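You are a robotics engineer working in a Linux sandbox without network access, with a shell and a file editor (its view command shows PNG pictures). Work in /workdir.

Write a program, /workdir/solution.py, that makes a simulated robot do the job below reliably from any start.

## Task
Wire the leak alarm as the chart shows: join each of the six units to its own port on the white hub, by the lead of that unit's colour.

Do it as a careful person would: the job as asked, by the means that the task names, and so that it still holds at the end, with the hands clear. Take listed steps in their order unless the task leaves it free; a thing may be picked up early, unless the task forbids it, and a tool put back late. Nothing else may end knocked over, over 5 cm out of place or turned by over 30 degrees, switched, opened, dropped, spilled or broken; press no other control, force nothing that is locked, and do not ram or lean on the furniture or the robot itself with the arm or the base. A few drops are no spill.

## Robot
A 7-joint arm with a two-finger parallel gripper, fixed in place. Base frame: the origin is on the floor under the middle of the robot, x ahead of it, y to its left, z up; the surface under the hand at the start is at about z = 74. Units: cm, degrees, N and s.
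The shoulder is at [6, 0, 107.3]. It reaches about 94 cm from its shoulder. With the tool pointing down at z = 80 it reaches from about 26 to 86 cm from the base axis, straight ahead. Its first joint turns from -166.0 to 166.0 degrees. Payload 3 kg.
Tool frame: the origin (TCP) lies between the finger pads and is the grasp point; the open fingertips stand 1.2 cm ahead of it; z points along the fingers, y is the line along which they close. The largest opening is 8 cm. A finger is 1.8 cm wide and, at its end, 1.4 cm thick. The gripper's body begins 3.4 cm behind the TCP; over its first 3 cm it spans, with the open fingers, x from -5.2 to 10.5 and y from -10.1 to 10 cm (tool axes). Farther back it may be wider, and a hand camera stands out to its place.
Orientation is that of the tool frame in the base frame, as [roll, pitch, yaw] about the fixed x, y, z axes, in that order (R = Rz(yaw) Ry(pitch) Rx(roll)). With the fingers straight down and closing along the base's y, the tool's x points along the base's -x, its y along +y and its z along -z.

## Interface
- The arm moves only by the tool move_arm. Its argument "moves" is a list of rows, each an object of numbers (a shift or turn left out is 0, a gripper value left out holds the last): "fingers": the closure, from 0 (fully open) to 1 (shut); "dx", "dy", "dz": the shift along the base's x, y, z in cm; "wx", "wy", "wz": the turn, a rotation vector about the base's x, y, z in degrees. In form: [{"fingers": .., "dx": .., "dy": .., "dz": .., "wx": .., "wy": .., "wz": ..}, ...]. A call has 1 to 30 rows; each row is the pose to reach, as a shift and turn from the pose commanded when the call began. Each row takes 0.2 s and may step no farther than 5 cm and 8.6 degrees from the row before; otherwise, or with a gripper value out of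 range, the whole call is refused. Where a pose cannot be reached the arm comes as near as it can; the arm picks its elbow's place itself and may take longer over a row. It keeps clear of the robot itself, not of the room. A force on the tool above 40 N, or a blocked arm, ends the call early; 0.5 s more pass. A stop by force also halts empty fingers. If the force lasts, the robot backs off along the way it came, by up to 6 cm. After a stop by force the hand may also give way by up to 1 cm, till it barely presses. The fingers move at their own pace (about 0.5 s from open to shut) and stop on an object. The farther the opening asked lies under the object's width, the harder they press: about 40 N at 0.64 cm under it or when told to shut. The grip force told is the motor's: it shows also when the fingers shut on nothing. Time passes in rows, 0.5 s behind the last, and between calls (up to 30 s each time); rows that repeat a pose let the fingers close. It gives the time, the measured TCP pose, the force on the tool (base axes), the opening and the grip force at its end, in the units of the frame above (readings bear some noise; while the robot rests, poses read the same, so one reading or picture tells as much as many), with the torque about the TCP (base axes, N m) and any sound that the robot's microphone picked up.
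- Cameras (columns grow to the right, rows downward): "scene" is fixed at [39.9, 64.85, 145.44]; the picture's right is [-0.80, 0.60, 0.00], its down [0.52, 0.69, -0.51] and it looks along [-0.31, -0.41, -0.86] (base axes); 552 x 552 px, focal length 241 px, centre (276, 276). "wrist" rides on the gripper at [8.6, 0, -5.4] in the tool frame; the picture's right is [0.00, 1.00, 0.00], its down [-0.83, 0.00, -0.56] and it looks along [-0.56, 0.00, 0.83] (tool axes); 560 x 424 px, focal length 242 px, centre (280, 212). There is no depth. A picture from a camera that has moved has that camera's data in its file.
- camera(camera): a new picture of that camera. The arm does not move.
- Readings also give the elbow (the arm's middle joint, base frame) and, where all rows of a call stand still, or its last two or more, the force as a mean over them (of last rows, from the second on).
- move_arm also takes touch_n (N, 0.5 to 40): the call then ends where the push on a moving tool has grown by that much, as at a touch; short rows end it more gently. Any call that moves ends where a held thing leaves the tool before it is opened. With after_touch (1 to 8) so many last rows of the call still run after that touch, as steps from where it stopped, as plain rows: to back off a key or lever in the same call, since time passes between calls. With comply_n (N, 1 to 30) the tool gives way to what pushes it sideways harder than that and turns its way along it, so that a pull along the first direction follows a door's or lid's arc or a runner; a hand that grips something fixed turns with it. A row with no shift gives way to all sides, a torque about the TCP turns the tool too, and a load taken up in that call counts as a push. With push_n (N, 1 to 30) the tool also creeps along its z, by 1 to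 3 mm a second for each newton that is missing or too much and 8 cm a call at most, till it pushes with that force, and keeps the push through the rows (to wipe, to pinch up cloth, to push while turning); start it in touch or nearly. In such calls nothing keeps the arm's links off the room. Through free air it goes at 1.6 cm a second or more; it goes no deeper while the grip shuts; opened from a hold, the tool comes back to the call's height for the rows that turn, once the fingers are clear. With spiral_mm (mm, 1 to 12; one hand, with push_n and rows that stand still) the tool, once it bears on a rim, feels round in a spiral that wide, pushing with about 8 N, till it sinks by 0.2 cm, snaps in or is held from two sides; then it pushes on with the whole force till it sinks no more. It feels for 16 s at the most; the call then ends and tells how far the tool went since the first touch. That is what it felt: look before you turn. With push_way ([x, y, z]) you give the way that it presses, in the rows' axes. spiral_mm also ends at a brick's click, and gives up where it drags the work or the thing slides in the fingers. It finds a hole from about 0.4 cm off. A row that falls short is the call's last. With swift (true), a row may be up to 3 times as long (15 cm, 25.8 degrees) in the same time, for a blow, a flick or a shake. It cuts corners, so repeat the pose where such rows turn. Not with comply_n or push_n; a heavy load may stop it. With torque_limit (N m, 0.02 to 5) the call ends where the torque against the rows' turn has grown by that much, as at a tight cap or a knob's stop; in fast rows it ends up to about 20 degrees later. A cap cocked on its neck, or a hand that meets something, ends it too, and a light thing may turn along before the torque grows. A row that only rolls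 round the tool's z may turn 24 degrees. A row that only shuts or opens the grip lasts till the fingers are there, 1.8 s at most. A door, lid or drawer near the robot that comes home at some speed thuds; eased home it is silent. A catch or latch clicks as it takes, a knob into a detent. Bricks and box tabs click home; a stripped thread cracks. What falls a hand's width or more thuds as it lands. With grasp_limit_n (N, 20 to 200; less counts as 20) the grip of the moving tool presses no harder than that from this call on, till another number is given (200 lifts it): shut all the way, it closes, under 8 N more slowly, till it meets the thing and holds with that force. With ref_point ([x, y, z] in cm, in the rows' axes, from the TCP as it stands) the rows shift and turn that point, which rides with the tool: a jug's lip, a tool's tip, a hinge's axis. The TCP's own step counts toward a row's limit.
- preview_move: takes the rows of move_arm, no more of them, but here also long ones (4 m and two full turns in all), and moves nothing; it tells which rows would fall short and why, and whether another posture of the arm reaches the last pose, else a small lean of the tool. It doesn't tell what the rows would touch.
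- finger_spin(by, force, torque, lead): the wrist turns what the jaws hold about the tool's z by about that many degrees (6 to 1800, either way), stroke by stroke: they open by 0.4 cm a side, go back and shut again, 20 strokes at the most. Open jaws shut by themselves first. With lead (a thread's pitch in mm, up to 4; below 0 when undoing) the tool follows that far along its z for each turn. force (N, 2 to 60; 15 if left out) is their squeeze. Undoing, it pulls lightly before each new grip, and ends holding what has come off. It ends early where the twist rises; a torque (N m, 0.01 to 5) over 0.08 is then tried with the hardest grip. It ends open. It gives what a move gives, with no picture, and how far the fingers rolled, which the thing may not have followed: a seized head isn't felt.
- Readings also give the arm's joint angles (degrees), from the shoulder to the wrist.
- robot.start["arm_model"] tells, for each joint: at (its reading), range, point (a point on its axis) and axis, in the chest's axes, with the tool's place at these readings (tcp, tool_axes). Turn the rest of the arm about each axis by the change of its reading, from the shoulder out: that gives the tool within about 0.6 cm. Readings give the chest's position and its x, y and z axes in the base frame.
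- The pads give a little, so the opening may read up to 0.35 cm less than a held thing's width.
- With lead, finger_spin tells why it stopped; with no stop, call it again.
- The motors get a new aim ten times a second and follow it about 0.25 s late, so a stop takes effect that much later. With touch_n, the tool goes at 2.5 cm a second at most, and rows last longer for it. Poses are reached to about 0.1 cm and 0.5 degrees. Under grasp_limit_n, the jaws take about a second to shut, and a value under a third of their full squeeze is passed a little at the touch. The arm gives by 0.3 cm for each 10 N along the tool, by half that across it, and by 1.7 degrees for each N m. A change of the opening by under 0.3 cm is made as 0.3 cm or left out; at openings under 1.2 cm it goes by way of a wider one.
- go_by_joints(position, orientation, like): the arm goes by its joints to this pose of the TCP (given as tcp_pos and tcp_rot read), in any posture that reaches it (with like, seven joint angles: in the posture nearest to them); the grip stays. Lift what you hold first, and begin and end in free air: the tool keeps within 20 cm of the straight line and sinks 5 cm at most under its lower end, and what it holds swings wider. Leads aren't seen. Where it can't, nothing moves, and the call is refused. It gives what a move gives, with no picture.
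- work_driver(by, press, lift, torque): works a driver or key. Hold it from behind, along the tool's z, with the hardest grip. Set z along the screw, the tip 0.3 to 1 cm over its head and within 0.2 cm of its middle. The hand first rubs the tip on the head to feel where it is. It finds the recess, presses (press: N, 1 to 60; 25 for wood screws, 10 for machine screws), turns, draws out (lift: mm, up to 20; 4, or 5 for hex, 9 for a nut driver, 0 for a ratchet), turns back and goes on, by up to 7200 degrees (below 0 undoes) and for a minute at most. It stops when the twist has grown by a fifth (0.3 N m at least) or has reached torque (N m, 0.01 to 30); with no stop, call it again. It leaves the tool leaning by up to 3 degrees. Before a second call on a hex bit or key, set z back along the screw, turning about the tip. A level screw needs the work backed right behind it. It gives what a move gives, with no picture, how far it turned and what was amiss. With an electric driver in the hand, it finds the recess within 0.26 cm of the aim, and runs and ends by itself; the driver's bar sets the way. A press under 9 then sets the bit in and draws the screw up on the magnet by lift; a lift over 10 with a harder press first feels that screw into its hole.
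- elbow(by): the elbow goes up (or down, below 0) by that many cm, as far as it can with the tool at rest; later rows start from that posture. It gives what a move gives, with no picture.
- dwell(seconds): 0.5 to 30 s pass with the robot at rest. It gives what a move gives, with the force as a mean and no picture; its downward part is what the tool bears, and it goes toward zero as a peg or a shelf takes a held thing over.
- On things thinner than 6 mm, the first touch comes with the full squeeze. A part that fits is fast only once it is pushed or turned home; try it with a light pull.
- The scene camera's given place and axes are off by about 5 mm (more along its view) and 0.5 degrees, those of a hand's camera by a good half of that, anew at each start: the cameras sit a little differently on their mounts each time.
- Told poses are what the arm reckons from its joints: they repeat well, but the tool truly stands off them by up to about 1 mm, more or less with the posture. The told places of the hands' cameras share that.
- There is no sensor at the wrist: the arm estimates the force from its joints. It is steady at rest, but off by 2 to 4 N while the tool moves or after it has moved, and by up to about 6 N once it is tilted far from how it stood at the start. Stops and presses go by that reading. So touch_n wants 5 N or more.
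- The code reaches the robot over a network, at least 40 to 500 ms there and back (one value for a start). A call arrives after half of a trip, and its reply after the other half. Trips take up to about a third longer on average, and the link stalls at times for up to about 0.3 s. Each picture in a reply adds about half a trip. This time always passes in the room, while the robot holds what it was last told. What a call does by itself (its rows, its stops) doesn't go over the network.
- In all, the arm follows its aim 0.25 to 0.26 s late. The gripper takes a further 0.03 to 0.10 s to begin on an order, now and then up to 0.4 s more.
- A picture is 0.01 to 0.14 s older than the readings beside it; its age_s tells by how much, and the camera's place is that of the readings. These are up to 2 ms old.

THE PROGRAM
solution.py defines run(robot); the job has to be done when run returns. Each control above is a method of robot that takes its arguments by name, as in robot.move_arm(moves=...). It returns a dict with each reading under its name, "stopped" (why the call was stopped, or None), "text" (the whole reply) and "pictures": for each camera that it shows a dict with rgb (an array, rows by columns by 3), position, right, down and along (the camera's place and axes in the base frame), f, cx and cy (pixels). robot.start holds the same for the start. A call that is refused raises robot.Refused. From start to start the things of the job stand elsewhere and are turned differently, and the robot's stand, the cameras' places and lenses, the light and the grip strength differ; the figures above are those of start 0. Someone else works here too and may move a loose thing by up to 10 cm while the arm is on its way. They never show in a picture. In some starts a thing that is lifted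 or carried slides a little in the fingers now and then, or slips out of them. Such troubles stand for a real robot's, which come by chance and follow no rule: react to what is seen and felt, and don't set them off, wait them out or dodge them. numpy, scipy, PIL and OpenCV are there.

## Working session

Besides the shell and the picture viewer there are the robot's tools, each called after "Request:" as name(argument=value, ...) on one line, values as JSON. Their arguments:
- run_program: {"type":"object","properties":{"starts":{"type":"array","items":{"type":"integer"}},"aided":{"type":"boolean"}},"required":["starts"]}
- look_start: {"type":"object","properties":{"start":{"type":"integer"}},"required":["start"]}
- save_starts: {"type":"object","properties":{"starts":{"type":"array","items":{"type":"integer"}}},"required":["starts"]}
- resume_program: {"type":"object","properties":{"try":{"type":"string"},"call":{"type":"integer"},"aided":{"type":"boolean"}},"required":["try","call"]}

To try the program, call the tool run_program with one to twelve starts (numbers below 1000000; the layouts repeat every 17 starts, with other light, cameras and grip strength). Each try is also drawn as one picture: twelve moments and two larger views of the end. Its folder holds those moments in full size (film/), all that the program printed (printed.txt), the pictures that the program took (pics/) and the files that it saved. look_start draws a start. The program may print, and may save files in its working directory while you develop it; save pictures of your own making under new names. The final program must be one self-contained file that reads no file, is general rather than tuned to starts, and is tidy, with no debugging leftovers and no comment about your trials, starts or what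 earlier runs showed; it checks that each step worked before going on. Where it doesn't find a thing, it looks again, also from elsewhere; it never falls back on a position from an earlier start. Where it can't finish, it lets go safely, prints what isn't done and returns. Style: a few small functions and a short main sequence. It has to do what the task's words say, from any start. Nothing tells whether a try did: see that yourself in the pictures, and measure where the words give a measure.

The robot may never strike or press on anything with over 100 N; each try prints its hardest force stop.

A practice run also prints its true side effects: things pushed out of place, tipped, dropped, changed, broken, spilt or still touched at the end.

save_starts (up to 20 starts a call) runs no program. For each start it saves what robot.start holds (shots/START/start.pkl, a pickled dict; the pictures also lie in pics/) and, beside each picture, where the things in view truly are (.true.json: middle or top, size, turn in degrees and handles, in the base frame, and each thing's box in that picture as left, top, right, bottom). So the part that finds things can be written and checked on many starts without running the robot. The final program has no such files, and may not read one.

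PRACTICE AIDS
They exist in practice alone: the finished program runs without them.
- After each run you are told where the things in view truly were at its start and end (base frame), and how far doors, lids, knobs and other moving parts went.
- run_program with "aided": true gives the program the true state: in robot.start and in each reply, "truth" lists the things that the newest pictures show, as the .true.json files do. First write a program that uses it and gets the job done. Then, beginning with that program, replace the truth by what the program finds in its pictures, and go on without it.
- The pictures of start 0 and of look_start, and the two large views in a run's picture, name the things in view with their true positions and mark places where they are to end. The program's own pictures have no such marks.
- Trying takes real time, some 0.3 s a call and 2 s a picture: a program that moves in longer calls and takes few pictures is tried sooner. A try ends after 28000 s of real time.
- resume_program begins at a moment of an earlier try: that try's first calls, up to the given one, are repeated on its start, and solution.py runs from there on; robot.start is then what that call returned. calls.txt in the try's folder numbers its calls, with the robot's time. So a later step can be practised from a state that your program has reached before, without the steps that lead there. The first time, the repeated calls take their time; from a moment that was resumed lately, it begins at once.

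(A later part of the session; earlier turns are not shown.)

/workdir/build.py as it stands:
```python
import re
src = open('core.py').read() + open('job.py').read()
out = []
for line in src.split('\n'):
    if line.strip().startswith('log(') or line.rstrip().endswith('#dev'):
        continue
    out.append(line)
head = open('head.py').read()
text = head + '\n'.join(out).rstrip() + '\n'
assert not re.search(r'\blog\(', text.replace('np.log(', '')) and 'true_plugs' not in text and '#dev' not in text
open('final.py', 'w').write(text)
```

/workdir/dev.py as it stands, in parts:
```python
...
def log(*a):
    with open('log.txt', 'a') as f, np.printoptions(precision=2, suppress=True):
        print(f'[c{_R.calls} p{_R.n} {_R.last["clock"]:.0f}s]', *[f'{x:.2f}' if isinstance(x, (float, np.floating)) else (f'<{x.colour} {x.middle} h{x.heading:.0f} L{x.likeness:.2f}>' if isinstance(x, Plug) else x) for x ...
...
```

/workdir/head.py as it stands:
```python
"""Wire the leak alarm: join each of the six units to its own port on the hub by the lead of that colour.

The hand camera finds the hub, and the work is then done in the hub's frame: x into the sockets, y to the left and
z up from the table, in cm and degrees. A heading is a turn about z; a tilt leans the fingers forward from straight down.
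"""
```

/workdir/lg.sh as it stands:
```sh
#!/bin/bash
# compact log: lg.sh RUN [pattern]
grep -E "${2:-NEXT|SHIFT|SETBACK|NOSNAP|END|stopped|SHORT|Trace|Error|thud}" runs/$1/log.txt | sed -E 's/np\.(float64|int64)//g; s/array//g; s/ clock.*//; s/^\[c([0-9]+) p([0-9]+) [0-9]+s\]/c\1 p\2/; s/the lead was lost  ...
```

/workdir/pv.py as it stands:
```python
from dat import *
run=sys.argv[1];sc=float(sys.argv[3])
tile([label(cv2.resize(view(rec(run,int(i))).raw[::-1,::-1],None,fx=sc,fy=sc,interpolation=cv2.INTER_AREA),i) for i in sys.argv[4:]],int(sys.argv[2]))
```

Request:
run_program(starts=[64,81,59,60,62,65,66,67], aided=true)

```text
start 64: the program ran to its end; ended at 3255 s after 1127 calls; force stops 1, the hardest at 40 N; side effects: none; picture: runs/026_start64/film.png
truly, at the start (base frame, cm): blue lead middle [29.7, 52.2, 75.3]; blue plug middle [31.6, 65.6, 74.6], turned 164.0 degrees; blue plug middle [36.2, 62.2, 74.6], turned -7.0 degrees; green lead middle [2.3, 54.1, 74.1]; green plug middle [10.4, 64.6, 74.6], turned -47.0 degrees; green plug middle [13.4, 61.3, 74.6], turned -46.0 degrees; yellow lead middle [37.5, 21.7, 74.2]; yellow plug middle [48.7, 28.7, 74.6], turned -67.0 degrees; yellow plug middle [50.4, 24.6, 74.6], turned -67.0 degrees; red lead middle [28.1, 52.1, 74.8]; red plug middle [40.5, 56.0, 74.6], turned 110.0 degrees; red plug middle [40.1, 48.4, 74.6], turned 76.0 degrees; purple lead middle [10.5, 47.1, 74.1]; purple plug middle [18.6, 57.3, 74.6], turned -47.0 degrees; purple plug middle [21.5, 54.1, 74.6], turned -47.0 degrees; black lead middle [49.4, 25.2, 74.4]
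truly, at the end (base frame, cm): blue lead middle [11.5, 64.0, 77.3]; blue plug middle [14.4, 63.5, 74.6], turned -103.0 degrees; blue plug middle [21.4, 78.0, 78.8], turned 134.0 degrees; green lead middle [24.2, 58.4, 76.7]; green plug middle [37.7, 61.7, 78.8], turned 134.0 degrees; green plug middle [26.7, 72.6, 78.8], turned -45.0 degrees; yellow lead middle [27.2, 56.4, 75.8]; yellow plug middle [39.6, 59.6, 78.8], turned -44.0 degrees; yellow plug middle [32.0, 67.3, 78.8], turned -45.0 degrees; red lead middle [42.5, 41.3, 76.0]; red plug middle [53.1, 46.0, 78.8], turned -45.0 degrees; red plug middle [45.5, 53.5, 78.8], turned 136.0 degrees; purple lead middle [45.7, 38.9, 76.2]; purple plug middle [47.4, 51.6, 78.8], turned -45.0 degrees; purple plug middle [58.4, 40.7, 78.8], turned -45.0 degrees; black lead middle [49.3, 42.6, 79.1]
Not done: the blue lead is not in its port.

start 81: the program ran to its end; ended at 1492 s after 554 calls; force stops 0; side effects: none; picture: runs/026_start81/film.png
truly, at the start (base frame, cm): blue lead middle [29.7, 52.2, 75.3]; blue plug middle [31.6, 65.7, 74.6], turned 164.0 degrees; blue plug middle [36.2, 62.3, 74.6], turned -7.0 degrees; green lead middle [2.3, 54.1, 74.1]; green plug middle [10.4, 64.6, 74.6], turned -47.0 degrees; green plug middle [13.4, 61.3, 74.6], turned -46.0 degrees; yellow lead middle [37.5, 21.7, 74.2]; yellow plug middle [48.7, 28.7, 74.6], turned -67.0 degrees; yellow plug middle [50.4, 24.6, 74.6], turned -67.0 degrees; red lead middle [28.1, 52.1, 74.8]; red plug middle [40.5, 56.0, 74.6], turned 110.0 degrees; red plug middle [40.1, 48.4, 74.6], turned 76.0 degrees; purple lead middle [10.5, 47.1, 74.1]; purple plug middle [18.5, 57.3, 74.6], turned -47.0 degrees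; purple plug middle [21.5, 54.1, 74.6], turned -47.0 degrees; black lead middle [49.4, 25.2, 74.4]
truly, at the end (base frame, cm): blue lead middle [24.6, 61.3, 77.0]; blue plug middle [41.6, 57.7, 78.7], turned 133.0 degrees; blue plug middle [21.4, 77.9, 78.8], turned -45.0 degrees; green lead middle [24.2, 60.2, 75.8]; green plug middle [37.6, 61.7, 78.8], turned -46.0 degrees; green plug middle [26.7, 72.6, 78.8], turned -45.0 degrees; yellow lead middle [27.7, 55.3, 75.9]; yellow plug middle [39.6, 59.7, 78.8], turned -46.0 degrees; yellow plug middle [32.0, 67.3, 78.8], turned -45.0 degrees; red lead middle [43.9, 39.9, 77.6]; red plug middle [45.3, 53.7, 78.8], turned -50.0 degrees; red plug middle [53.0, 46.0, 78.8], turned 137.0 degrees; purple lead middle [44.8, 37.2, 76.1]; purple plug middle [47.3, 51.5, 78.9], turned -43.0 degrees; purple plug middle [58.4, 40.7, 78.8], turned -45.0 degrees; black lead middle [46.5, 38.1, 75.9]

start 59: the program ran to its end; ended at 1260 s after 453 calls; force stops 0; side effects: none; picture: runs/026_start59/film.png
truly, at the start (base frame, cm): blue lead middle [24.9, 43.2, 74.2]; blue plug middle [32.2, 54.3, 74.6], turned -43.0 degrees; blue plug middle [35.4, 51.3, 74.6], turned -43.0 degrees; green lead middle [3.9, 70.7, 74.2]; green plug middle [16.0, 75.9, 74.6], turned -76.0 degrees; green plug middle [17.1, 71.7, 74.6], turned -76.0 degrees; yellow lead middle [62.4, 15.7, 74.2]; yellow plug middle [61.6, 28.9, 74.6], turned -6.0 degrees; yellow plug middle [66.0, 28.4, 74.6], turned -6.0 degrees; red lead middle [34.8, 33.6, 74.2]; red plug middle [40.2, 45.4, 74.6], turned -34.0 degrees; red plug middle [43.9, 42.9, 74.6], turned -34.0 degrees; purple lead middle [15.1, 49.3, 74.2];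 purple plug middle [23.4, 59.4, 74.6], turned -49.0 degrees; purple plug middle [26.2, 56.0, 74.6], turned -49.0 degrees; black lead middle [44.0, 22.5, 74.2]
truly, at the end (base frame, cm): blue lead middle [23.6, 61.2, 76.4]; blue plug middle [21.4, 78.0, 78.8], turned -45.0 degrees; blue plug middle [41.6, 57.7, 78.8], turned -44.0 degrees; green lead middle [25.2, 59.3, 76.2]; green plug middle [26.7, 72.6, 78.8], turned -45.0 degrees; green plug middle [37.6, 61.7, 78.8], turned -45.0 degrees; yellow lead middle [26.9, 55.0, 75.8]; yellow plug middle [32.0, 67.3, 78.8], turned -45.0 degrees; yellow plug middle [39.6, 59.7, 78.8], turned -47.0 degrees; red lead middle [41.9, 40.2, 75.9]; red plug middle [45.4, 53.6, 78.8], turned -45.0 degrees; red plug middle [53.1, 46.0, 78.8], turned -45.0 degrees; purple lead middle [44.6, 37.4, 75.9]; purple plug middle [47.4, 51.6, 78.7], turned -43.0 degrees; purple plug middle [58.3, 40.6, 78.8], turned -46.0 degrees; black lead middle [46.6, 38.3, 75.9]

start 60: the program ran to its end; ended at 1663 s after 645 calls; force stops 0; side effects: none; picture: runs/026_start60/film.png
truly, at the start (base frame, cm): blue lead middle [21.3, 47.5, 74.2]; blue plug middle [30.8, 57.0, 74.6], turned -54.0 degrees; blue plug middle [33.0, 53.2, 74.6], turned -54.0 degrees; green lead middle [-0.4, 58.0, 74.2]; green plug middle [7.4, 68.7, 74.6], turned -46.0 degrees; green plug middle [10.5, 65.6, 74.6], turned -46.0 degrees; yellow lead middle [36.0, 17.8, 74.2]; yellow plug middle [44.9, 27.5, 74.6], turned -52.0 degrees; yellow plug middle [47.6, 24.1, 74.6], turned -52.0 degrees; red lead middle [19.5, 39.7, 74.3]; red plug middle [30.4, 45.0, 74.6], turned -76.0 degrees; red plug middle [33.2, 41.9, 74.6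], turned -76.0 degrees; purple lead middle [11.2, 57.8, 74.2]; purple plug middle [17.0, 69.5, 74.6], turned -36.0 degrees; purple plug middle [20.6, 66.9, 74.6], turned -36.0 degrees; black lead middle [35.0, 35.3, 74.2]
truly, at the end (base frame, cm): blue lead middle [17.8, 60.9, 76.4]; blue plug middle [34.5, 57.8, 78.8], turned 133.0 degrees; blue plug middle [14.3, 78.0, 78.8], turned -45.0 degrees; green lead middle [17.2, 60.2, 75.9]; green plug middle [30.5, 61.7, 78.8], turned -46.0 degrees; green plug middle [19.5, 72.6, 78.8], turned -45.0 degrees; yellow lead middle [20.0, 55.9, 76.2]; yellow plug middle [32.5, 59.7, 78.8], turned -45.0 degrees; yellow plug middle [24.9, 67.3, 78.8], turned -45.0 degrees; red lead middle [34.8, 41.7, 75.5]; red plug middle [46.0, 46.0, 78.8], turned -45.0 degrees; red plug middle [38.2, 53.7, 78.8], turned -49.0 degrees; purple lead middle [36.4, 40.5, 77.9]; purple plug middle [51.3, 40.7, 78.8], turned -45.0 degrees; purple plug middle [40.3, 51.6, 78.8], turned 138.0 degrees; black lead middle [40.7, 39.9, 76.3]

start 62: the program ran to its end; ended at 1243 s after 463 calls; force stops 0; side effects: none; picture: runs/026_start62/film.png
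truly, at the start (base frame, cm): blue lead middle [32.7, 37.2, 74.2]; blue plug middle [38.7, 49.0, 74.6], turned -37.0 degrees; blue plug middle [42.3, 46.4, 74.6], turned -37.0 degrees; green lead middle [11.6, 55.8, 74.2]; yellow lead middle [57.4, 9.1, 74.4]; yellow plug middle [69.0, 15.9, 74.6], turned -65.0 degrees; yellow plug middle [69.9, 12.3, 74.6], turned -66.0 degrees; red lead middle [46.2, 22.5, 74.2]; red plug middle [52.2, 34.1, 74.6], turned -37.0 degrees; red plug middle [55.7, 31.4, 74.6], turned -37.0 degrees; purple lead middle [23.6, 43.4, 74.2]; purple plug middle [32.7, 52.8, 74.6], turned -34.0 degrees; black lead middle [59.5, 13.8, 74.2]; black plug middle [62.0, 26.7, 74.6], turned -22.0 degrees; black plug middle [66.1, 25.0, 74.6], turned -22.0 degrees
truly, at the end (base frame, cm): blue lead middle [35.0, 50.2, 76.1]; blue plug middle [52.2, 47.1, 78.8], turned 134.0 degrees; blue plug middle [32.0, 67.3, 78.8], turned -45.0 degrees; green lead middle [33.8, 48.6, 75.6]; green plug middle [37.3, 62.0, 78.8], turned -45.0 degrees; green plug middle [48.2, 51.1, 78.8], turned -46.0 degrees; yellow lead middle [37.2, 44.4, 76.1]; yellow plug middle [42.6, 56.7, 78.8], turned -45.0 degrees; yellow plug middle [50.2, 49.1, 78.8], turned -45.0 degrees; red lead middle [51.7, 30.2, 75.7]; red plug middle [55.9, 43.1, 78.8], turned -48.0 degrees; red plug middle [63.6, 35.4, 78.8], turned -45.0 degrees; purple lead middle [55.3, 26.7, 76.0]; purple plug middle [58.0, 41.0, 78.8], turned -45.0 degrees; purple plug middle [69.0, 30.1, 78.8], turned -45.0 degrees; black lead middle [58.5, 29.1, 76.5]

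start 65: the program ran to its end; ended at 1194 s after 419 calls; force stops 0; side effects: none; picture: runs/026_start65/film.png
truly, at the start (base frame, cm): blue lead middle [30.0, -35.5, 74.2]; blue plug middle [43.1, -39.2, 74.6], turned -114.0 degrees; blue plug middle [40.6, -42.7, 74.6], turned -118.0 degrees; green lead middle [47.9, -15.3, 74.3]; green plug middle [59.9, -20.3, 74.6], turned -131.0 degrees; green plug middle [57.7, -24.4, 74.7], turned -122.0 degrees; yellow lead middle [-0.3, -50.4, 74.1]; yellow plug middle [10.9, -57.4, 74.6], turned -131.0 degrees; yellow plug middle [8.0, -60.7, 74.6], turned -131.0 degrees; red lead middle [24.3, -37.9, 74.3]; red plug middle [34.7, -45.4, 74.6], turned -129.0 degrees; red plug middle [32.3, -48.4, 74.6], turned -136.0 degrees; purple lead middle [49.6, -17.5, 74.4]; purple plug middle [52.8, -30.0, 74.6], turned -172.0 degrees; purple plug middle [48.6, -30.5, 74.6], turned -174.0 degrees; black lead middle [7.8, -45.1, 74.2]
truly, at the end (base frame, cm): blue lead middle [46.5, -31.2, 75.8]; blue plug middle [63.8, -28.4, 78.8], turned -135.0 degrees; blue plug middle [43.6, -48.6, 78.8], turned -136.0 degrees; green lead middle [45.0, -30.1, 76.0]; green plug middle [58.5, -33.7, 78.8], turned -135.0 degrees; green plug middle [47.6, -44.7, 78.8], turned -135.0 degrees; yellow lead middle [41.6, -34.3, 76.0]; yellow plug middle [45.6, -46.7, 78.8], turned -134.0 degrees; yellow plug middle [53.2, -39.0, 78.8], turned -135.0 degrees; red lead middle [26.6, -48.3, 75.6]; red plug middle [39.4, -52.5, 78.8], turned -132.0 degrees; red plug middle [31.8, -60.1, 78.8], turned -135.0 degrees; purple lead middle [23.3, -51.9, 75.9]; purple plug middle [37.5, -54.5, 78.8], turned -134.0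 degrees; purple plug middle [26.5, -65.4, 78.8], turned -135.0 degrees; black lead middle [25.8, -54.8, 76.8]

start 66: the program ran to its end; ended at 1243 s after 489 calls; force stops 0; side effects: none; picture: runs/026_start66/film.png
truly, at the start (base frame, cm): blue lead middle [37.4, 30.8, 74.3]; blue plug middle [43.7, 42.6, 74.6], turned -36.0 degrees; blue plug middle [47.1, 39.7, 74.6], turned -39.0 degrees; green lead middle [13.6, 42.7, 74.1]; green plug middle [21.6, 53.2, 74.6], turned -47.0 degrees; green plug middle [24.6, 50.0, 74.6], turned -47.0 degrees; yellow lead middle [58.8, -0.3, 74.2]; yellow plug middle [61.2, 12.7, 74.6], turned -17.0 degrees; yellow plug middle [65.3, 11.2, 74.6], turned -21.0 degrees; red lead middle [43.5, 25.9, 74.2]; red plug middle [54.0, 33.6, 74.6], turned -64.0 degrees; red plug middle [56.0, 29.6, 74.6], turned -64.0 degrees; purple lead middle [28.7, 36.8, 74.2]; purple plug middle [32.9, 49.1, 74.6], turned -29.0 degrees; purple plug middle [36.8, 47.0, 74.6], turned -29.0 degrees; black lead middle [61.6, 10.3, 74.2]
truly, at the end (base frame, cm): blue lead middle [38.7, 46.5, 76.3]; blue plug middle [55.7, 43.6, 78.8], turned 135.0 degrees; blue plug middle [35.5, 63.8, 78.8], turned -45.0 degrees; green lead middle [37.5, 44.8, 75.7]; green plug middle [40.8, 58.5, 78.8], turned -45.0 degrees; green plug middle [51.8, 47.6, 78.8], turned -46.0 degrees; yellow lead middle [40.7, 41.1, 76.9]; yellow plug middle [53.8, 45.6, 78.8], turned 135.0 degrees; yellow plug middle [46.1, 53.2, 78.8], turned 135.0 degrees; red lead middle [55.2, 26.6, 75.7]; red plug middle [59.5, 39.5, 78.8], turned -48.0 degrees; red plug middle [67.2, 31.8, 78.8], turned -45.0 degrees; purple lead middle [59.2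, 23.0, 76.0]; purple plug middle [61.5, 37.5, 78.8], turned -45.0 degrees; purple plug middle [72.5, 26.5, 78.8], turned -44.0 degrees; black lead middle [60.7, 24.1, 76.2]

start 67: the program ran to its end; ended at 1402 s after 526 calls; force stops 0; side effects: none; picture: runs/026_start67/film.png
truly, at the start (base frame, cm): blue lead middle [26.8, 40.0, 74.4]; blue plug middle [38.5, 46.1, 74.7], turned -71.0 degrees; blue plug middle [40.0, 41.9, 74.7], turned -70.0 degrees; green lead middle [12.6, 49.5, 74.2]; green plug middle [17.5, 61.8, 74.6], turned -31.0 degrees; green plug middle [21.2, 59.6, 74.6], turned -31.0 degrees; yellow lead middle [42.3, 5.6, 74.0]; yellow plug middle [51.9, 14.7, 74.6], turned -55.0 degrees; yellow plug middle [54.4, 11.1, 74.6], turned -55.0 degrees; red lead middle [34.6, 28.4, 74.2]; red plug middle [44.7, 36.6, 74.6], turned -61.0 degrees; red plug middle [46.9, 32.7, 74.6], turned -61.0 degrees; purple lead middle [30.0, 38.5, 74.3]; purple plug middle [30.0, 51.4, 74.6], turned -9.0 degrees; purple plug middle [34.1, 50.8, 74.6], turned -16.0 degrees; black lead middle [42.4, 22.8, 74.2]
truly, at the end (base frame, cm): blue lead middle [29.5, 51.6, 77.5]; blue plug middle [24.9, 67.3, 78.8], turned -45.0 degrees; blue plug middle [45.2, 47.1, 78.8], turned 135.0 degrees; green lead middle [26.7, 48.4, 76.0]; green plug middle [30.2, 62.0, 78.8], turned -45.0 degrees; green plug middle [41.2, 51.1, 78.8], turned -45.0 degrees; yellow lead middle [30.2, 44.9, 75.6]; yellow plug middle [35.5, 56.7, 78.8], turned -45.0 degrees; yellow plug middle [43.1, 49.1, 78.8], turned -47.0 degrees; red lead middle [44.6, 30.2, 75.7]; red plug middle [49.0, 42.9, 78.8], turned -42.0 degrees; red plug middle [56.6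, 35.4, 78.8], turned -45.0 degrees; purple lead middle [47.7, 27.9, 76.0]; purple plug middle [61.8, 29.9, 78.8], turned 135.0 degrees; purple plug middle [50.9, 41.0, 78.8], turned 135.0 degrees; black lead middle [50.5, 28.8, 77.1]
```

```bash
cd /workdir; ./lg.sh 026_start64 'NEXT|SHIFT|SHED|SETBACK|NOSNAP|END|stopped|SHORT|thud|REPRESS|REFUSED' 150 | head -150
```

```text
c31 p13 NEXT green PARK <[-18.8 23.8] h0 L1.1> [-16.1 -49.5 ] [-16.1 -39. ]
c59 p18 NEXT black PARK <[ -5.5 -25.2] h20 L1.1> [-17.2 47.1] [-17.2 36.6]
c85 p23 NEXT yellow PARK <[-16.7 -24.1] h-20 L1.1> [-17.2 -46.3] [-22.4 -35.8]
c111 p28 NEXT yellow PARK <[-16.3 -46.3] h0 L1.1> [-17.2 -46.3] [-22.4 -35.8]
c137 p33 NEXT red unit <[-2.8 0.9] h-20 L1.1> [-12. -14.9] [-16.1 -4.3]
c143 p35 SHIFT red [-1.7 0.2] [-11.9 0.6 1.2] -60 0 16 [-13. -46.3 0. ] [-13. -35.8 0. ]
c165 p38 NEXT red unit <[-10.6 -36.7] h20 L1.1> [-12. -14.9] [-16.1 -23.2]
c173 p40 . take stopped in row 1: the force on the tool passed its limit at 40 N (the readings are from after the stop); the c
c195 p44 NEXT red port <[-15.8 -24.6] h-90 L1.1> [-12. -4.2] [-16.1 -23.2]
c221 p50 NEXT purple unit <[-17.9 13.2] h0 L1.1> [-12. -22.5] [-16.1 -30.6 ]
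c251 p56 NEXT purple port <[-15.5 -31.6] h-100 L1.1> [-12. -7.] [-16.1 -30.6 ]
c277 p62 NEXT black unit <[-19.3 35.2] h-40 L1.0> [-12. -30.0] [-16.1 -23.2]
c309 p68 NEXT black port <[-15.2 -20.7] h110 L1.0> [-12. -1.4] [-16.1 -23.2]
c315 p70 SHIFT black [-15.7 -19.5] [-15.2 -20.5 1.2] -75 180 2 [-16.1 -23.2 0. ] [-16.1 -23.2 0. ]
c334 p73 NEXT black port <[-18.4 -23.2] h-140 L1.0> [-12. -1.4] [-16.1 -23.2]
c340 p75 SHIFT black [-19.5 -24.1] [-17.2 -22.2 1.2] 45 180 5 [-16.1 -23.2 0. ] [-16.1 -23.2 0. ]
c358 p78 NEXT black port <[-18.7 -23.8] h-130 L1.0> [-12. -1.4] [-16.1 -23.2]
c364 p80 SHIFT black [-19.6 -25.0] [-14.9 -26.6 1.2] 0 180 13 [-16.1 -23.2 0. ] [-16.1 -23.2 0. ]
c369 p80 SETBACK stopped in row 7: the force on the tool changed by as much as was asked[-14.7 -26.6 10.1] [4.0, 0.3, 0.0]
c382 p83 NEXT black port <[-18.7 -24.] h-130 L1.0> [-12. -1.4] [-16.1 -23.2]
c388 p85 SHIFT black [-19.7 -24.8] [-18.6 -23.7 1.2] 45 180 1 [-16.1 -23.2 0. ] [-16.1 -23.2 0. ]
c406 p88 NEXT black port <[-16.4 -23.4] h-140 L1.0> [-12. -1.4] [-16.1 -23.2]
c412 p90 SHIFT black [-17.6 -24.3] [-15.1 -22.4 1.2] 45 180 5 [-16.1 -23.2 0. ] [-16.1 -23.2 0. ]
c430 p93 NEXT black port <[-18.4 -24.1] h-130 L1.0> [-12. -1.4] [-16.1 -23.2]
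c436 p95 SHIFT black [-19.3 -25.2] [-13.7 -27.1 1.2] 0 180 12 [-16.1 -23.2 0. ] [-16.1 -23.2 0. ]
c440 p95 SETBACK the fingers did not close on the lead [-13.7 -27.1 1.3 ] [-0.3, -1.6, 3.5]
c451 p98 NEXT black port None [-12. -1.4] [-16.1 -23.2]
c454 p99 SHIFT black [-19.6 -24.7 0.5 ] [-17.8 -23.4 1.2] -120 0 1 [-16.1 -23.2 0. ] [-16.1 -23.2 0. ]
c472 p102 NEXT black port None [-12. -1.4] [-16.1 -23.2]
c475 p103 SHIFT black [-19. -31.8 0.5] [-16.5 -34.5 1.2] -15 180 4 [-16.1 -23.2 0. ] [-16.1 -23.2 0. ]
c494 p106 NEXT black port None [-12. -1.4] [-16.1 -23.2]
c497 p107 SHIFT black [-21.8 -31.9 0.5 ] [-14.5 -28.7 1.2] 15 180 14 [-16.1 -23.2 0. ] [-16.1 -23.2 0. ]
c516 p110 NEXT black port <[-18.2 -24.1] h-90 L1.0> [-12. -1.4] [-16.1 -23.2]
c524 p112 SETBACK the fingers did not close on the lead [-18.2 -23.2 1.6] [0.8, 1.2, 3.6]
c535 p115 NEXT black port <[-17.6 -26.4] h-100 L1.0> [-12. -1.4] [-16.1 -23.2]
c541 p117 SHIFT black [-17.8 -27.8] [-17.5 -25.1 1.2] 90 180 2 [-16.1 -23.2 0. ] [-16.1 -23.2 0. ]
c559 p120 NEXT black port <[-16.6 -24.3] h-90 L1.0> [-12. -1.4] [-16.1 -23.2]
c565 p122 SHIFT black [-16.5 -25.7] [-15.9 -29.6 1.2] -105 180 4 [-16.1 -23.2 0. ] [-16.1 -23.2 0. ]
c584 p125 NEXT black port None [-12. -1.4] [-16.1 -23.2]
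c587 p126 SHIFT black [-19.9 -25.5 0.5] [-15.8 -32.6 1.2] -30 0 11 [-16.1 -23.2 0. ] [-16.1 -23.2 0. ]
c605 p129 NEXT black port None [-12. -1.4] [-16.1 -23.2]
c608 p130 SHIFT black [-22.3 -26.5 0.5 ] [-16.8 -28.2 1.2] 120 0 6 [-16.1 -23.2 0. ] [-16.1 -23.2 0. ]
c626 p133 NEXT black port None [-12. -1.4] [-16.1 -23.2]
c629 p134 SHIFT black [-19.1 -24.1 0.5 ] [-17.3 -30.4 1.2] -180 0 4 [-16.1 -23.2 0. ] [-16.1 -23.2 0. ]
c649 p137 NEXT black port None [-12. -1.4] [-16.1 -23.2]
c652 p138 SHIFT black [-23.5 -22.0 0.5 ] [-13.2 -22.1 1.2] 0 180 12 [-16.1 -23.2 0. ] [-16.1 -23.2 0. ]
c656 p138 SETBACK the fingers did not close on the lead [-13.2 -22.1 1.2] [-0.2, 1.0, 1.0]
c667 p141 NEXT black port None [-12. -1.4] [-16.1 -23.2]
c670 p142 SHIFT black [-23.6 -22.6 0.5 ] [-23.3 -22.2 1.2] -105 0 0 [-16.1 -23.2 0. ] [-16.1 -23.2 0. ]
c688 p145 NEXT black port <[-12.4 -24.7] h50 L1.0> [-12. -1.4] [-16.1 -23.2]
c694 p147 SHIFT black [-11.5 -23.4] [-16.2 -27.9 1.2] 0 0 7 [-16.1 -23.2 0. ] [-16.1 -23.2 0. ]
c712 p150 NEXT black port None [-12. -1.4] [-16.1 -23.2]
c715 p151 SHIFT black [-22.4 -25.0 0.5 ] [-19.8 -29.0 1.2] -15 180 6 [-16.1 -23.2 0. ] [-16.1 -23.2 0. ]
c734 p154 NEXT black port None [-12. -1.4] [-16.1 -23.2]
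c737 p155 SHIFT black [-23.6 -24.9 0.5 ] [-23.3 -29.2 1.2] 90 0 3 [-16.1 -23.2 0. ] [-16.1 -23.2 0. ]
c755 p158 NEXT black port None [-12. -1.4] [-16.1 -23.2]
c758 p159 SHIFT black [-22.6 -25.9 0.5 ] [-17.0 -21.9 1.2] 15 180 7 [-16.1 -23.2 0. ] [-16.1 -23.2 0. ]
c777 p162 NEXT black port None [-12. -1.4] [-16.1 -23.2]
c780 p163 SHIFT black [-20.9 -22.9 0.5 ] [-15.4 -26.1 1.2] -15 180 9 [-16.1 -23.2 0. ] [-16.1 -23.2 0. ]
c799 p166 NEXT black port None [-12. -1.4] [-16.1 -23.2]
c802 p167 SHIFT black [-20.3 -23.1 0.5 ] [-11.7 -25.0 1.2] -30 180 7 [-16.1 -23.2 0. ] [-16.1 -23.2 0. ]
c807 p167 SETBACK stopped in row 4: the force on the tool changed by as much as was asked[-11.7 -25.2 8.6] [4.0, 0.9, -4.1]
c820 p170 NEXT black port None [-12. -1.4] [-16.1 -23.2]
c823 p171 SHIFT black [-17.8 -28.2 0.5] [-15.2 -32.3 1.2] 30 180 8 [-16.1 -23.2 0. ] [-16.1 -23.2 0. ]
c828 p171 SETBACK stopped in row 29: the force on the tool changed by as much as was asked[-20.0 -23.2 8.7] [4.6, -1.4,]
c841 p174 NEXT black port None [-12. -1.4] [-16.1 -23.2]
c844 p175 SHIFT black [-21.2 -25.5 0.5 ] [-10.7 -27.4 1.2] -15 180 9 [-16.1 -23.2 0. ] [-16.1 -23.2 0. ]
c848 p175 SETBACK the fingers did not close on the lead [-10.8 -27.3 1.2] [0.8, -1.8, 1.2]
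c859 p178 NEXT black port None [-12. -1.4] [-16.1 -23.2]
c862 p179 SHIFT black [-21.2 -25.5 0.5 ] [-17.4 -29.8 1.2] 45 180 1 [-16.1 -23.2 0. ] [-16.1 -23.2 0. ]
c867 p179 SETBACK stopped in row 18: the force on the tool changed by as much as was asked[-16.3 -26.0 10.1] [4.8, 0.0, 0.3]
c880 p182 NEXT black port None [-12. -1.4] [-16.1 -23.2]
c883 p183 SHIFT black [-20.6 -19.9 0.5 ] [-16.0 -22.5 1.2] 0 180 6 [-16.1 -23.2 0. ] [-16.1 -23.2 0. ]
c902 p186 NEXT black port <[-26.2 -20.8] h90 L1.1> [-12. -1.4] [-16.1 -23.2]
c927 p192 NEXT blue unit <[-6.4 8.1] h30 L1.1> [-12. 30.0] [-16.1 5.1 ]
c933 p194 SHIFT blue [-5.3 8.8] [-15.5 2.2 1.2] 30 0 13 [-23.5 -13.8 0. ] [-16.1 -2.2 0. ]
c955 p197 NEXT yellow unit <[-23.3 -36.1] h80 L1.1> [-12. 14.9] [-16.1 4.0]
c985 p203 NEXT yellow port <[-15.8 3.4] h-110 L1.1> [-12. 4.2] [-16.1 4.0]
c991 p205 SHIFT yellow [-16.3 2.1] [-15.9 3.3 1.2] 60 180 1 [-16.1 4.0 0. ] [-16.1 4.0 0. ]
c1009 p208 NEXT yellow port <[-16.9 3.9] h-30 L1.1> [-12. 4.2] [-16.1 4.0]
c1034 p214 NEXT green unit <[-14.6 -49.9] h30 L1.1> [-12. 22.5] [-16.1 3. ]
c1067 p220 NEXT green port <[-16.4 4.5] h-60 L1.1> [-12. 7.] [-16.1 3. ]
c1092 p226 NEXT blue unit <[-15.1 -4.0] h20 L1.1> [-12. 30.0] [-16.1 24. ]
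c1122 p232 END 11 44
```

```bash
cd /workdir && for s in 81 59 60 62 65 66 67; do echo == $s; ./lg.sh 026_start$s 'SHIFT|SHED|SETBACK|NOSNAP|END|stopped|SHORT|thud|REPRESS|REFUSED' 130; done
```

```text
== 81
c61 p18 SHIFT red [-1.7 0.3] [-16.2 11.0 1.2] 120 180 20 [-17.2 47.1 0. ] [-17.2 36.6 0. ]
c83 p21 SHED [-16.1 -1.2 0. ]
c189 p43 SHIFT blue [-2.7 12.3] [-15.9 8.9 1.2] 0 0 6 [-13. 40.8 0. ] [-16.1 29.2 0. ]
c248 p54 SHIFT green [-13.9 13.5] [-13.8 14.9 1.2] 75 180 1 [-16.1 7.2 0. ] [-16.1 7.2 0. ]
c441 p95 SHIFT blue [-17.4 24.1] [-21.2 25.4 1.2] 15 180 1 [-16.1 25.0 0. ] [-16.1 25.0 0. ]
c552 p119 END 12 18
== 59
c450 p101 END 12 14
== 60
c70 p19 SHORT [-22.0 42.8 16.1 0.0 24.9 ] [ 1.3 2.1 -2.0 -0.1 -0.3 ] [-59.8, -47.9, 160.5, 82.4, -11.6, 40.5, 71.5]
c71 p19 SHORT [-23.3 40.7 18.0 -0.0 24.6 ] [ 1.7 2.8 -2.6 0.0 0.2 ] [-60.8, -43.2, 162.6, 87.9, -16.1, 39.6, 74.0]
c72 p19 . untwist stopped in row 1: the arm was blocked (arm near the robot's body)
c175 p40 SHIFT green [-16.3 12.1] [-15.7 13.3 1.2] 60 180 1 [-16.1 13.5 0. ] [-16.1 13.5 0. ]
c286 p63 SHORT [-12. -22.4 12. -0. 25. ] [-8.8 -5.6 17.4 -0.1 -0.2 ] [129.3, 96.5, -114.8, 154.4, 93.8, 97.4, -66.3]
c286 p63 SETBACK out of reach [-20.8 -28.1 29.4 ] [0.3, -0.9, 0.8]
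c287 p63 SHORT [-20. -28.1 4.9 -0.1 24.8 ] [-0.4 -0.0 22.4 0. 0.1 ] [129.6, 98.5, -111.2, 155.1, 97.9, 97.4, -65.9]
c288 p63 SHORT [-20.2 -28.1 18.3 -0.1 24.8] [-0.1 0. 8.7 -0. -0.0] [129.7, 98.5, -110.8, 155.2, 98.1, 97.3, -65.9]
c289 p63 . let_go heard: thud
c305 p68 SHIFT purple [-16.1 -29.8] [-21.3 -28.8 1.2] -180 180 5 [-13. -55.8 0. ] [-13. -44.2 0. ]
c334 p73 SHIFT blue [-3.0 3.2] [-15.1 5.3 1.2] -15 0 8 [-13. 35.5 0. ] [-16.1 25.0 0. ]
c449 p96 SHIFT yellow [-16.7 1.1] [-16.6 2.4 1.2] 75 180 1 [-16.1 1.9 0. ] [-16.1 1.9 0. ]
c553 p119 SHIFT purple [-15.0 -57.8] [-15.1 -56.9 1.2] -105 0 0 [-18.2 -11.7 0. ] [-16.1 -0.1 0. ]
c636 p137 END 12 21
== 62
c457 p101 END 12 14
== 65
c417 p96 END 12 13
== 66
c278 p64 SHIFT yellow [-16.2 -27.5] [-30.2 -34.2 1.2] 15 0 16 [-16.1 38.7 0. ] [-16.1 28.2 0. ]
c297 p65 . travel heard: thud
c300 p67 SHED [-15.1 -33.7 0. ]
c488 p109 END 12 16
== 67
c219 p50 SHIFT purple [-6.7 14.8] [-15.0 3.3 1.2] 45 0 7 [-16.1 43.9 0. ] [-22.4 54.4 0. ]
c524 p116 END 12 17
```

```bash
cd /workdir && sed -n '/^\[c16[5-9]/,/^\[c19[0-5]/p' runs/026_start64/log.txt | cut -c1-250 | head -20; grep -E "^\[c(309|31[0-9]|32[0-9]|33[0-9]|34[0-9]) " runs/026_start64/log.txt | cut -c1-200; python pv.py 026_start64 4 0.6 68 69 73 74 78 79 83 88 93 98 102 106
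```

```text
[c165 p38 496s] NEXT red unit <red [-10.6  -36.75   0.6 ] h20 L1.19> [-12.   -14.98] [-16.15 -23.25]
[c167 p38 505s] untwist [ 10.  40.  19.  90. -17.  63.  -9.] [ 25.  38.   1.  90.  -4.  61. -17.] 0
[c168 p39 505s] top <red [-10.93 -36.81   0.6 ] h19 L1.21> 0.00 True
[c170 p40 509s] hover 0.97 -1 <red [-10.95 -36.79   0.54] h18 L0.00>
[c173 p40 515s]   . take stopped in row 1: the force on the tool passed its limit at 40 N (the readings are from after the stop); the c
[c173 p40 515s] take 0.04 1.11 23.20
[c178 p40 550s] untwist [ 37.  19.   1. 140. -36.  -5.  29.] [ 65.  21. -12. 135.  62.  -0. -52.] 0
[c180 p41 552s] pre unit 1.00 [ -2.25 -14.98   5.87] <red [ 0.   -0.1  -0.08] h-1 L0.00>
[c181 p41 556s] touch [-0.59  0.02 -0.03]
[c182 p41 558s] push 15 [ -2.66 -14.98   5.87] [-13.79   0.07   3.5 ] 1.09 False
[c183 p41 560s]   . push_home heard: snap
[c183 p41 560s] push 30 [ -2.16 -14.97   5.85] [-30.33  -2.76   6.6 ] 1.09 True
[c189 p41 581s] untwist [ 91. -11. -50. 148. -25.  16.  18.] [ -5. -12.  53. 148.  29.  16. -22.] 0
[c195 p44 591s] NEXT red port <red [-15.85 -24.6    0.6 ] h-90 L1.18> [-12.   -4.2] [-16.15 -23.25]
[c309 p68 928s] NEXT black port <black [-15.25 -20.7    0.6 ] h110 L1.05> [-12.   -1.4] [-16.15 -23.25]
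[c311 p68 937s] untwist [ -3.  35.  46. 110. -30.  59.  14.] [ 38.  26.   1. 111.  -2.  54.  -4.] 0
[c312 p69 937s] top <black [-15.26 -20.85   0.6 ] h111 L1.10> 0.00 False
[c314 p69 941s] untwist [ 37.  26.   1. 110.  -2.  53.  -5.] [ 37.  26.   1. 110.  -2.  53.  -5.] 0
[c315 p70 941s] SHIFT black [-15.77 -19.5    0.6 ] [-15.28 -20.56   1.27] -75 180 2 [-16.15 -23.25   0.  ] [-16.15 -23.25   0.  ]
[c319 p70 952s] take 0.05 1.12 23.20
[c328 p70 994s] untwist [ -12.    0.   47.  129.    0.   50. -190.] [ -12.    0.   47.  129.    0.   50. -190.] 0
[c334 p73 1008s] NEXT black port <black [-18.4  -23.25   0.6 ] h-140 L1.05> [-12.   -1.4] [-16.15 -23.25]
[c336 p73 1016s] untwist [ -4.  28.  42. 117. -25.  55.   8.] [ 35.  21.   1. 118.  -2.  51.  -7.] 0
[c337 p74 1016s] top <black [-18.43 -23.2    0.6 ] h-139 L1.10> 0.00 False
[c339 p74 1020s] untwist [ 37.  24.   2. 113.  -3.  53.  -5.] [ 37.  24.   2. 113.  -3.  53.  -5.] 0
[c340 p75 1020s] SHIFT black [-19.53 -24.14   0.6 ] [-17.28 -22.27   1.27] 45 180 5 [-16.15 -23.25   0.  ] [-16.15 -23.25   0.  ]
[c344 p75 1031s] take -0.03 1.12 23.50
```

View /workdir/v/a.png

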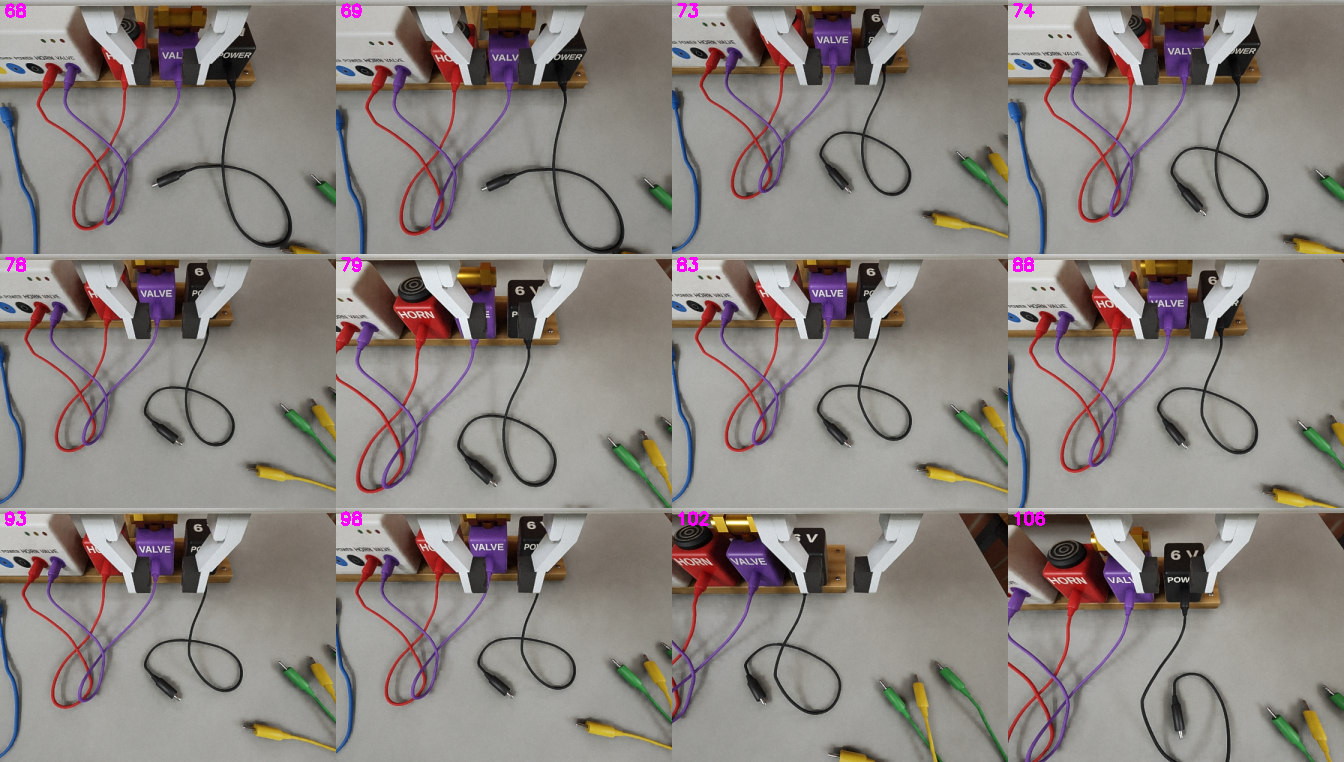

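```bash
cd /workdir && grep -E "^\[c(5[5-9]|6[0-9]|7[0-9]|8[0-4]|27[0-9]|28[0-9]|29[0-9]) " runs/026_start60/log.txt | cut -c1-220; sed -n '66,76p' runs/026_start60/calls.txt | cut -c1-260; echo; python - <<'EOF'
import re,glob,numpy as np
rows=[]
for f in sorted(glob.glob('runs/02[456]_*/log.txt')):
    if '025_start64' in f: continue
    for l in open(f):
        m=re.search(r'untwist \[(.*?)\] \[(.*?)\](?: (\d))?',l)
        if m:
            a=np.array(m[1].replace('.',' ').split(),float);b=np.array(m[2].replace('.',' ').split(),float)
            rows.append((f,a,b,int(m[3] or 0)))
print(len(rows))
A=np.array([r[1] for r in rows]);B=np.array([r[2] for r in rows]);k=np.array([r[3] for r in rows])
print('attempts',np.bincount(k))
print('flipped before',(abs(A[:,2])>90).sum(),'|q3|>150',(abs(A[:,2])>150).sum(),'|q2|>85',(abs(A[:,1])>85).sum(),'|q1|>150',(abs(A[:,0])>150).sum(),'|q5|>150',(abs(A[:,4])>150).sum())
print('flipped after',(abs(B[:,2])>80).sum())
for r in rows:
    if r[3]>0: print(r[0][5:17],r[1],r[2],r[3])
EOF
```

```text
[c57 p17 127s] NEXT yellow PARK <yellow [-15.25 -27.3    0.6 ] h-10 L1.18> [-19.3  47.1] [-18.25  36.6 ]
[c59 p17 135s] untwist [ 12.  21.  25. 122. -13.  50.   1.] [ 18.  20.  20. 122. -10.  50.  -1.] 0
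[c60 p18 135s] top <yellow [-15.37 -27.26   0.6 ] h-7 L1.21> 0.00 True
[c62 p19 138s] hover 0.99 -2 <yellow [-15.4  -27.29   0.63] h-7 L0.00>
[c65 p19 143s] take 0.01 1.12 37.30
[c69 p19 176s] untwist [-57. -56. 154.  74.  -2.  42.  67.] [-57. -56. 154.  74.  -2.  42.  67.] 0
[c70 p19 178s] SHORT [-22.01  42.87  16.1    0.09  24.9 ] [ 1.38  2.11 -2.07 -0.13 -0.3 ] [-59.8, -47.9, 160.5, 82.4, -11.6, 40.5, 71.5]
[c70 p19 178s] untwist [-60. -48. 160.  82. -12.  40.  72.] [-60. -48. 160.  82. -12.  40.  72.] 1
[c71 p19 179s] SHORT [-23.34  40.79  18.03  -0.03  24.6 ] [ 1.77  2.81 -2.68  0.06  0.2 ] [-60.8, -43.2, 162.6, 87.9, -16.1, 39.6, 74.0]
[c71 p19 179s] untwist [-61. -43. 163.  88. -16.  40.  74.] [-61. -43. 163.  88. -16.  40.  74.] 2
[c72 p19 179s]   . untwist stopped in row 1: the arm was blocked (arm near the robot's body); the commanded pose is now the measured one
[c72 p19 179s] untwist [-61. -43. 162.  88. -16.  40.  74.] [-61. -43. 162.  88. -16.  40.  74.] 3
[c79 p19 199s] untwist [-54. -53. 142.  64.   9.  57.  56.] [-54. -53. 142.  64.   9.  57.  56.] 0
[c80 p19 201s] untwist [-60. -35. 159.  81. -12.  53.  65.] [-60. -35. 159.  81. -12.  53.  65.] 1
[c82 p19 208s] untwist [-51. -24. 151.  93. -12.  53.  64.] [125.  23. -24.  93. -15.  53.  66.] 2
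[c274 p61 722s] NEXT purple unit <purple [-24.7 -37.5   0.6] h-90 L1.18> [-12.   -22.46] [-16.15 -30.6 ]
[c276 p61 732s] untwist [ 84.  20. -60. 136.  19.  46. -35.] [  4.  11.  19. 136. -10.  44. -14.] 0
[c277 p62 732s] top <purple [-24.65 -37.4    0.6 ] h-89 L1.20> 0.00 True
[c279 p63 739s] hover 0.90 2 <purple [-24.52 -37.42   0.63] h-89 L0.00>
[c282 p63 744s] take -0.00 1.08 37.60
[c286 p63 773s] SHORT [-12.   -22.46  12.    -0.    25.  ] [-8.88 -5.69 17.4  -0.15 -0.2 ] [129.3, 96.5, -114.8, 154.4, 93.8, 97.4, -66.3]
[c286 p63 773s] SETBACK out of reach [-20.88 -28.15  29.4 ] [0.3, -0.9, 0.8]
[c287 p63 774s] SHORT [-20.   -28.15   4.9   -0.15  24.8 ] [-0.4  -0.01 22.49  0.    0.1 ] [129.6, 98.5, -111.2, 155.1, 97.9, 97.4, -65.9]
[c288 p63 775s] SHORT [-20.26 -28.15  18.39  -0.15  24.86] [-0.16  0.    8.79 -0.   -0.06] [129.7, 98.5, -110.8, 155.2, 98.1, 97.3, -65.9]
[c289 p63 777s]   . let_go heard: thud
[c293 p63 789s] untwist [ 129.   86. -106.  148.   97.   84.  -65.] [ -5. -18.  44. 153.  45.  21. -44.] 0
[c299 p66 798s] NEXT purple unit <purple [-17.5 -29.7   0.6] h-10 L1.08> [-12.   -22.46] [-16.15 -30.6 ]
66 164.2 s move_arm
67 169.4 s move_arm
68 171.0 s dwell
69 176.3 s move_arm
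70 177.7 s move_arm
71 178.6 s move_arm
72 179.3 s move_arm
73 180.5 s move_arm
74 182.3 s move_arm
75 185.3 s move_arm
76 186.5 s move_arm

1284
attempts [1234   27   13   10]
flipped before 150 |q3|>150 12 |q2|>85 1 |q1|>150 36 |q5|>150 0
flipped after 69
025_start52/ [ -14.   76.  108.  124.  -69.   97. -112.] [ -13.   80.  109.  124.  -71.   99. -111.] 1
025_start52/ [ -18.   80.  116.  129.  -65.  103. -108.] [ -21.   74.  115.  129.  -62.   98. -111.] 2
025_start52/ [ -26.   75.  124.  133.  -55.  102. -109.] [ -26.   74.  124.  133.  -55.  101. -110.] 3
025_start52/ [   7.   72.  102.  111.  -69.   94. -105.] [   6.   68.  101.  111.  -66.   92. -106.] 1
025_start52/ [  -2.   67.  108.  118.  -61.   94. -104.] [  -2.   65.  108.  118.  -60.   93. -105.] 2
025_start52/ [  -9.   65.  116.  123.  -55.   96. -104.] [ -10.   64.  116.  123.  -54.   96. -104.] 3
025_start52/ [   7.   71.  102.  111.  -68.   94. -105.] [   6.   68.  101.  111.  -66.   91. -106.] 1
025_start52/ [  -2.   67.  108.  118.  -61.   94. -104.] [  -2.   65.  108.  118.  -60.   92. -104.] 2
025_start52/ [  -9.   65.  116.  124.  -55.   96. -103.] [ -10.   64.  116.  124.  -54.   95. -104.] 3
025_start52/ [ 144.  -21. -128.  141.  -38.    5.    3.] [ 24.  11.   5. 140.  48.   8. -63.] 1
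025_start53/ [-58. -31. 154. 111. -16.  28.  69.] [-58. -31. 154. 111. -16.  28.  69.] 1
025_start53/ [-46. -21. 142. 122. -17.  28.  69.] [-46. -21. 142. 122. -17.  28.  69.] 2
025_start53/ [-37.  -8. 135. 131. -28.  31.  76.] [-37.  -8. 135. 131. -28.  31.  76.] 3
025_start53/ [-44. -21. 139. 107. -10.  42.  60.] [140.  22. -46. 107.  -6.  42.  58.] 1
025_start53/ [ 114.  -40. -114.  133.  -52.   20.   -8.] [-38.  19.  45. 137.  16.  12. -57.] 1
025_start53/ [-40. -14. 114. 153.  22.  -0.  10.] [110.   6. -49. 150. -49.   3.  65.] 1
025_start53/ [ -41.   72.  113.  139.  -61.   90. -123.] [ -35.   84.  115.  138.  -68.  102. -118.] 1
025_start53/ [ -41.   82.  123.  142.  -59.  103. -118.] [ -47.   74.  123.  143.  -54.   95. -122.] 2
025_start53/ [ -51.   77.  133.  146.  -47.  101. -121.] [ -51.   77.  133.  146.  -47.  101. -121.] 3
025_start54/ [ -43.   78.  111.  131.  -67.   97. -134.] [ -44.   76.  110.  131.  -66.   95. -134.] 1
025_start54/ [ -50.   77.  119.  136.  -60.   99. -133.] [ -48.   81.  119.  136.  -62.  102. -131.] 2
025_start54/ [ -52.   82.  128.  139.  -55.  106. -130.] [ -52.   82.  128.  139.  -55.  106. -130.] 3
025_start55/ [  -5.   76.  107.  119.  -70.   98. -107.] [  -6.   74.  106.  119.  -68.   95. -108.] 1
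025_start55/ [ -12.   73.  113.  125.  -62.   98. -106.] [ -14.   70.  112.  126.  -61.   96. -107.] 2
025_start55/ [ -20.   71.  121.  130.  -55.  100. -106.] [ -20.   70.  121.  130.  -54.   99. -106.] 3
025_start56/ [-28. -20. 114. 148.   5.   6.  40.] [138.  13. -58. 146. -30.   8.  66.] 1
025_start57/ [ -27.   71.  105.  121.  -66.   93. -128.] [ -24.   80.  108.  121.  -72.  100. -125.] 1
025_start57/ [ -29.   80.  116.  126.  -66.  104. -123.] [ -29.   80.  116.  126.  -66.  104. -123.] 2
025_start57/ [ -34.   81.  124.  130.  -60.  108. -120.] [ -34.   79.  123.  130.  -59.  107. -121.] 3
025_start61/ [-42. -13. 114. 153.  44.  -0. -14.] [ 78.   4. -25. 151. -58.   3.  66.] 1
026_start59/ [-50. -26. 128. 135.  28.   9.  14.] [-50. -26. 128. 135.  28.   9.  14.] 1
026_start59/ [-22. -19. 102. 145.  20.  11.  19.] [ 25.   4.  45. 142. -49.  18.  69.] 2
026_start60/ [ 115.  -21. -112.  148.  -15.    6.  -31.] [  1.   7.  13. 144.  57.  14. -86.] 1
026_start60/ [-60. -48. 160.  82. -12.  40.  72.] [-60. -48. 160.  82. -12.  40.  72.] 1
026_start60/ [-61. -43. 163.  88. -16.  40.  74.] [-61. -43. 163.  88. -16.  40.  74.] 2
026_start60/ [-61. -43. 162.  88. -16.  40.  74.] [-61. -43. 162.  88. -16.  40.  74.] 3
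026_start60/ [-60. -35. 159.  81. -12.  53.  65.] [-60. -35. 159.  81. -12.  53.  65.] 1
026_start60/ [-51. -24. 151.  93. -12.  53.  64.] [125.  23. -24.  93. -15.  53.  66.] 2
026_start62/ [ 130.  -47. -129.  105.  -26.   30.  -38.] [ 130.  -47. -129.  105.  -26.   30.  -38.] 1
026_start62/ [ 119.  -38. -121.  117.  -24.   28.  -38.] [ 119.  -38. -121.  117.  -24.   28.  -38.] 2
026_start62/ [ 104.  -30. -107.  127.  -17.   29.  -41.] [ -0.   9.  -4. 126.  36.  33. -78.] 3
026_start62/ [-61. -17. 132. 143.  11.   4.  19.] [ 46.  12.  16. 138. -58.  12.  71.] 1
026_start62/ [-71. -13. 136. 148.  18.  -0.   4.] [ 30.  10.  22. 142. -62.   7.  67.] 1
026_start64/ [ 129.  -28. -124.  135.  -24.   11.  -25.] [ 16.  15.  -4. 132.  51.  18. -80.] 1
026_start64/ [ 143.  -21. -124.  142.  -55.    6.   22.] [ 54.  10. -18. 142.  59.   8. -66.] 1
026_start64/ [-53. -28. 135. 128.  12.  13.  32.] [-53. -28. 135. 128.  12.  13.  32.] 1
026_start64/ [-35. -18. 116. 138.   2.  14.  39.] [ 59.   9.  18. 134. -47.  22.  74.] 2
026_start65/ [-131.  -14.  114.  152.   11.    0.   20.] [-32.   5.   3. 147. -60.   8.  75.] 1
026_start67/ [ 130.  -14. -114.  153.  -28.   -0.   -4.] [ 43.   5. -11. 148.  63.   7. -74.] 1
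026_start81/ [ 129.  -27. -124.  136.  -24.   11.  -24.] [ 12.  14.   2. 134.  50.  17. -79.] 1
```

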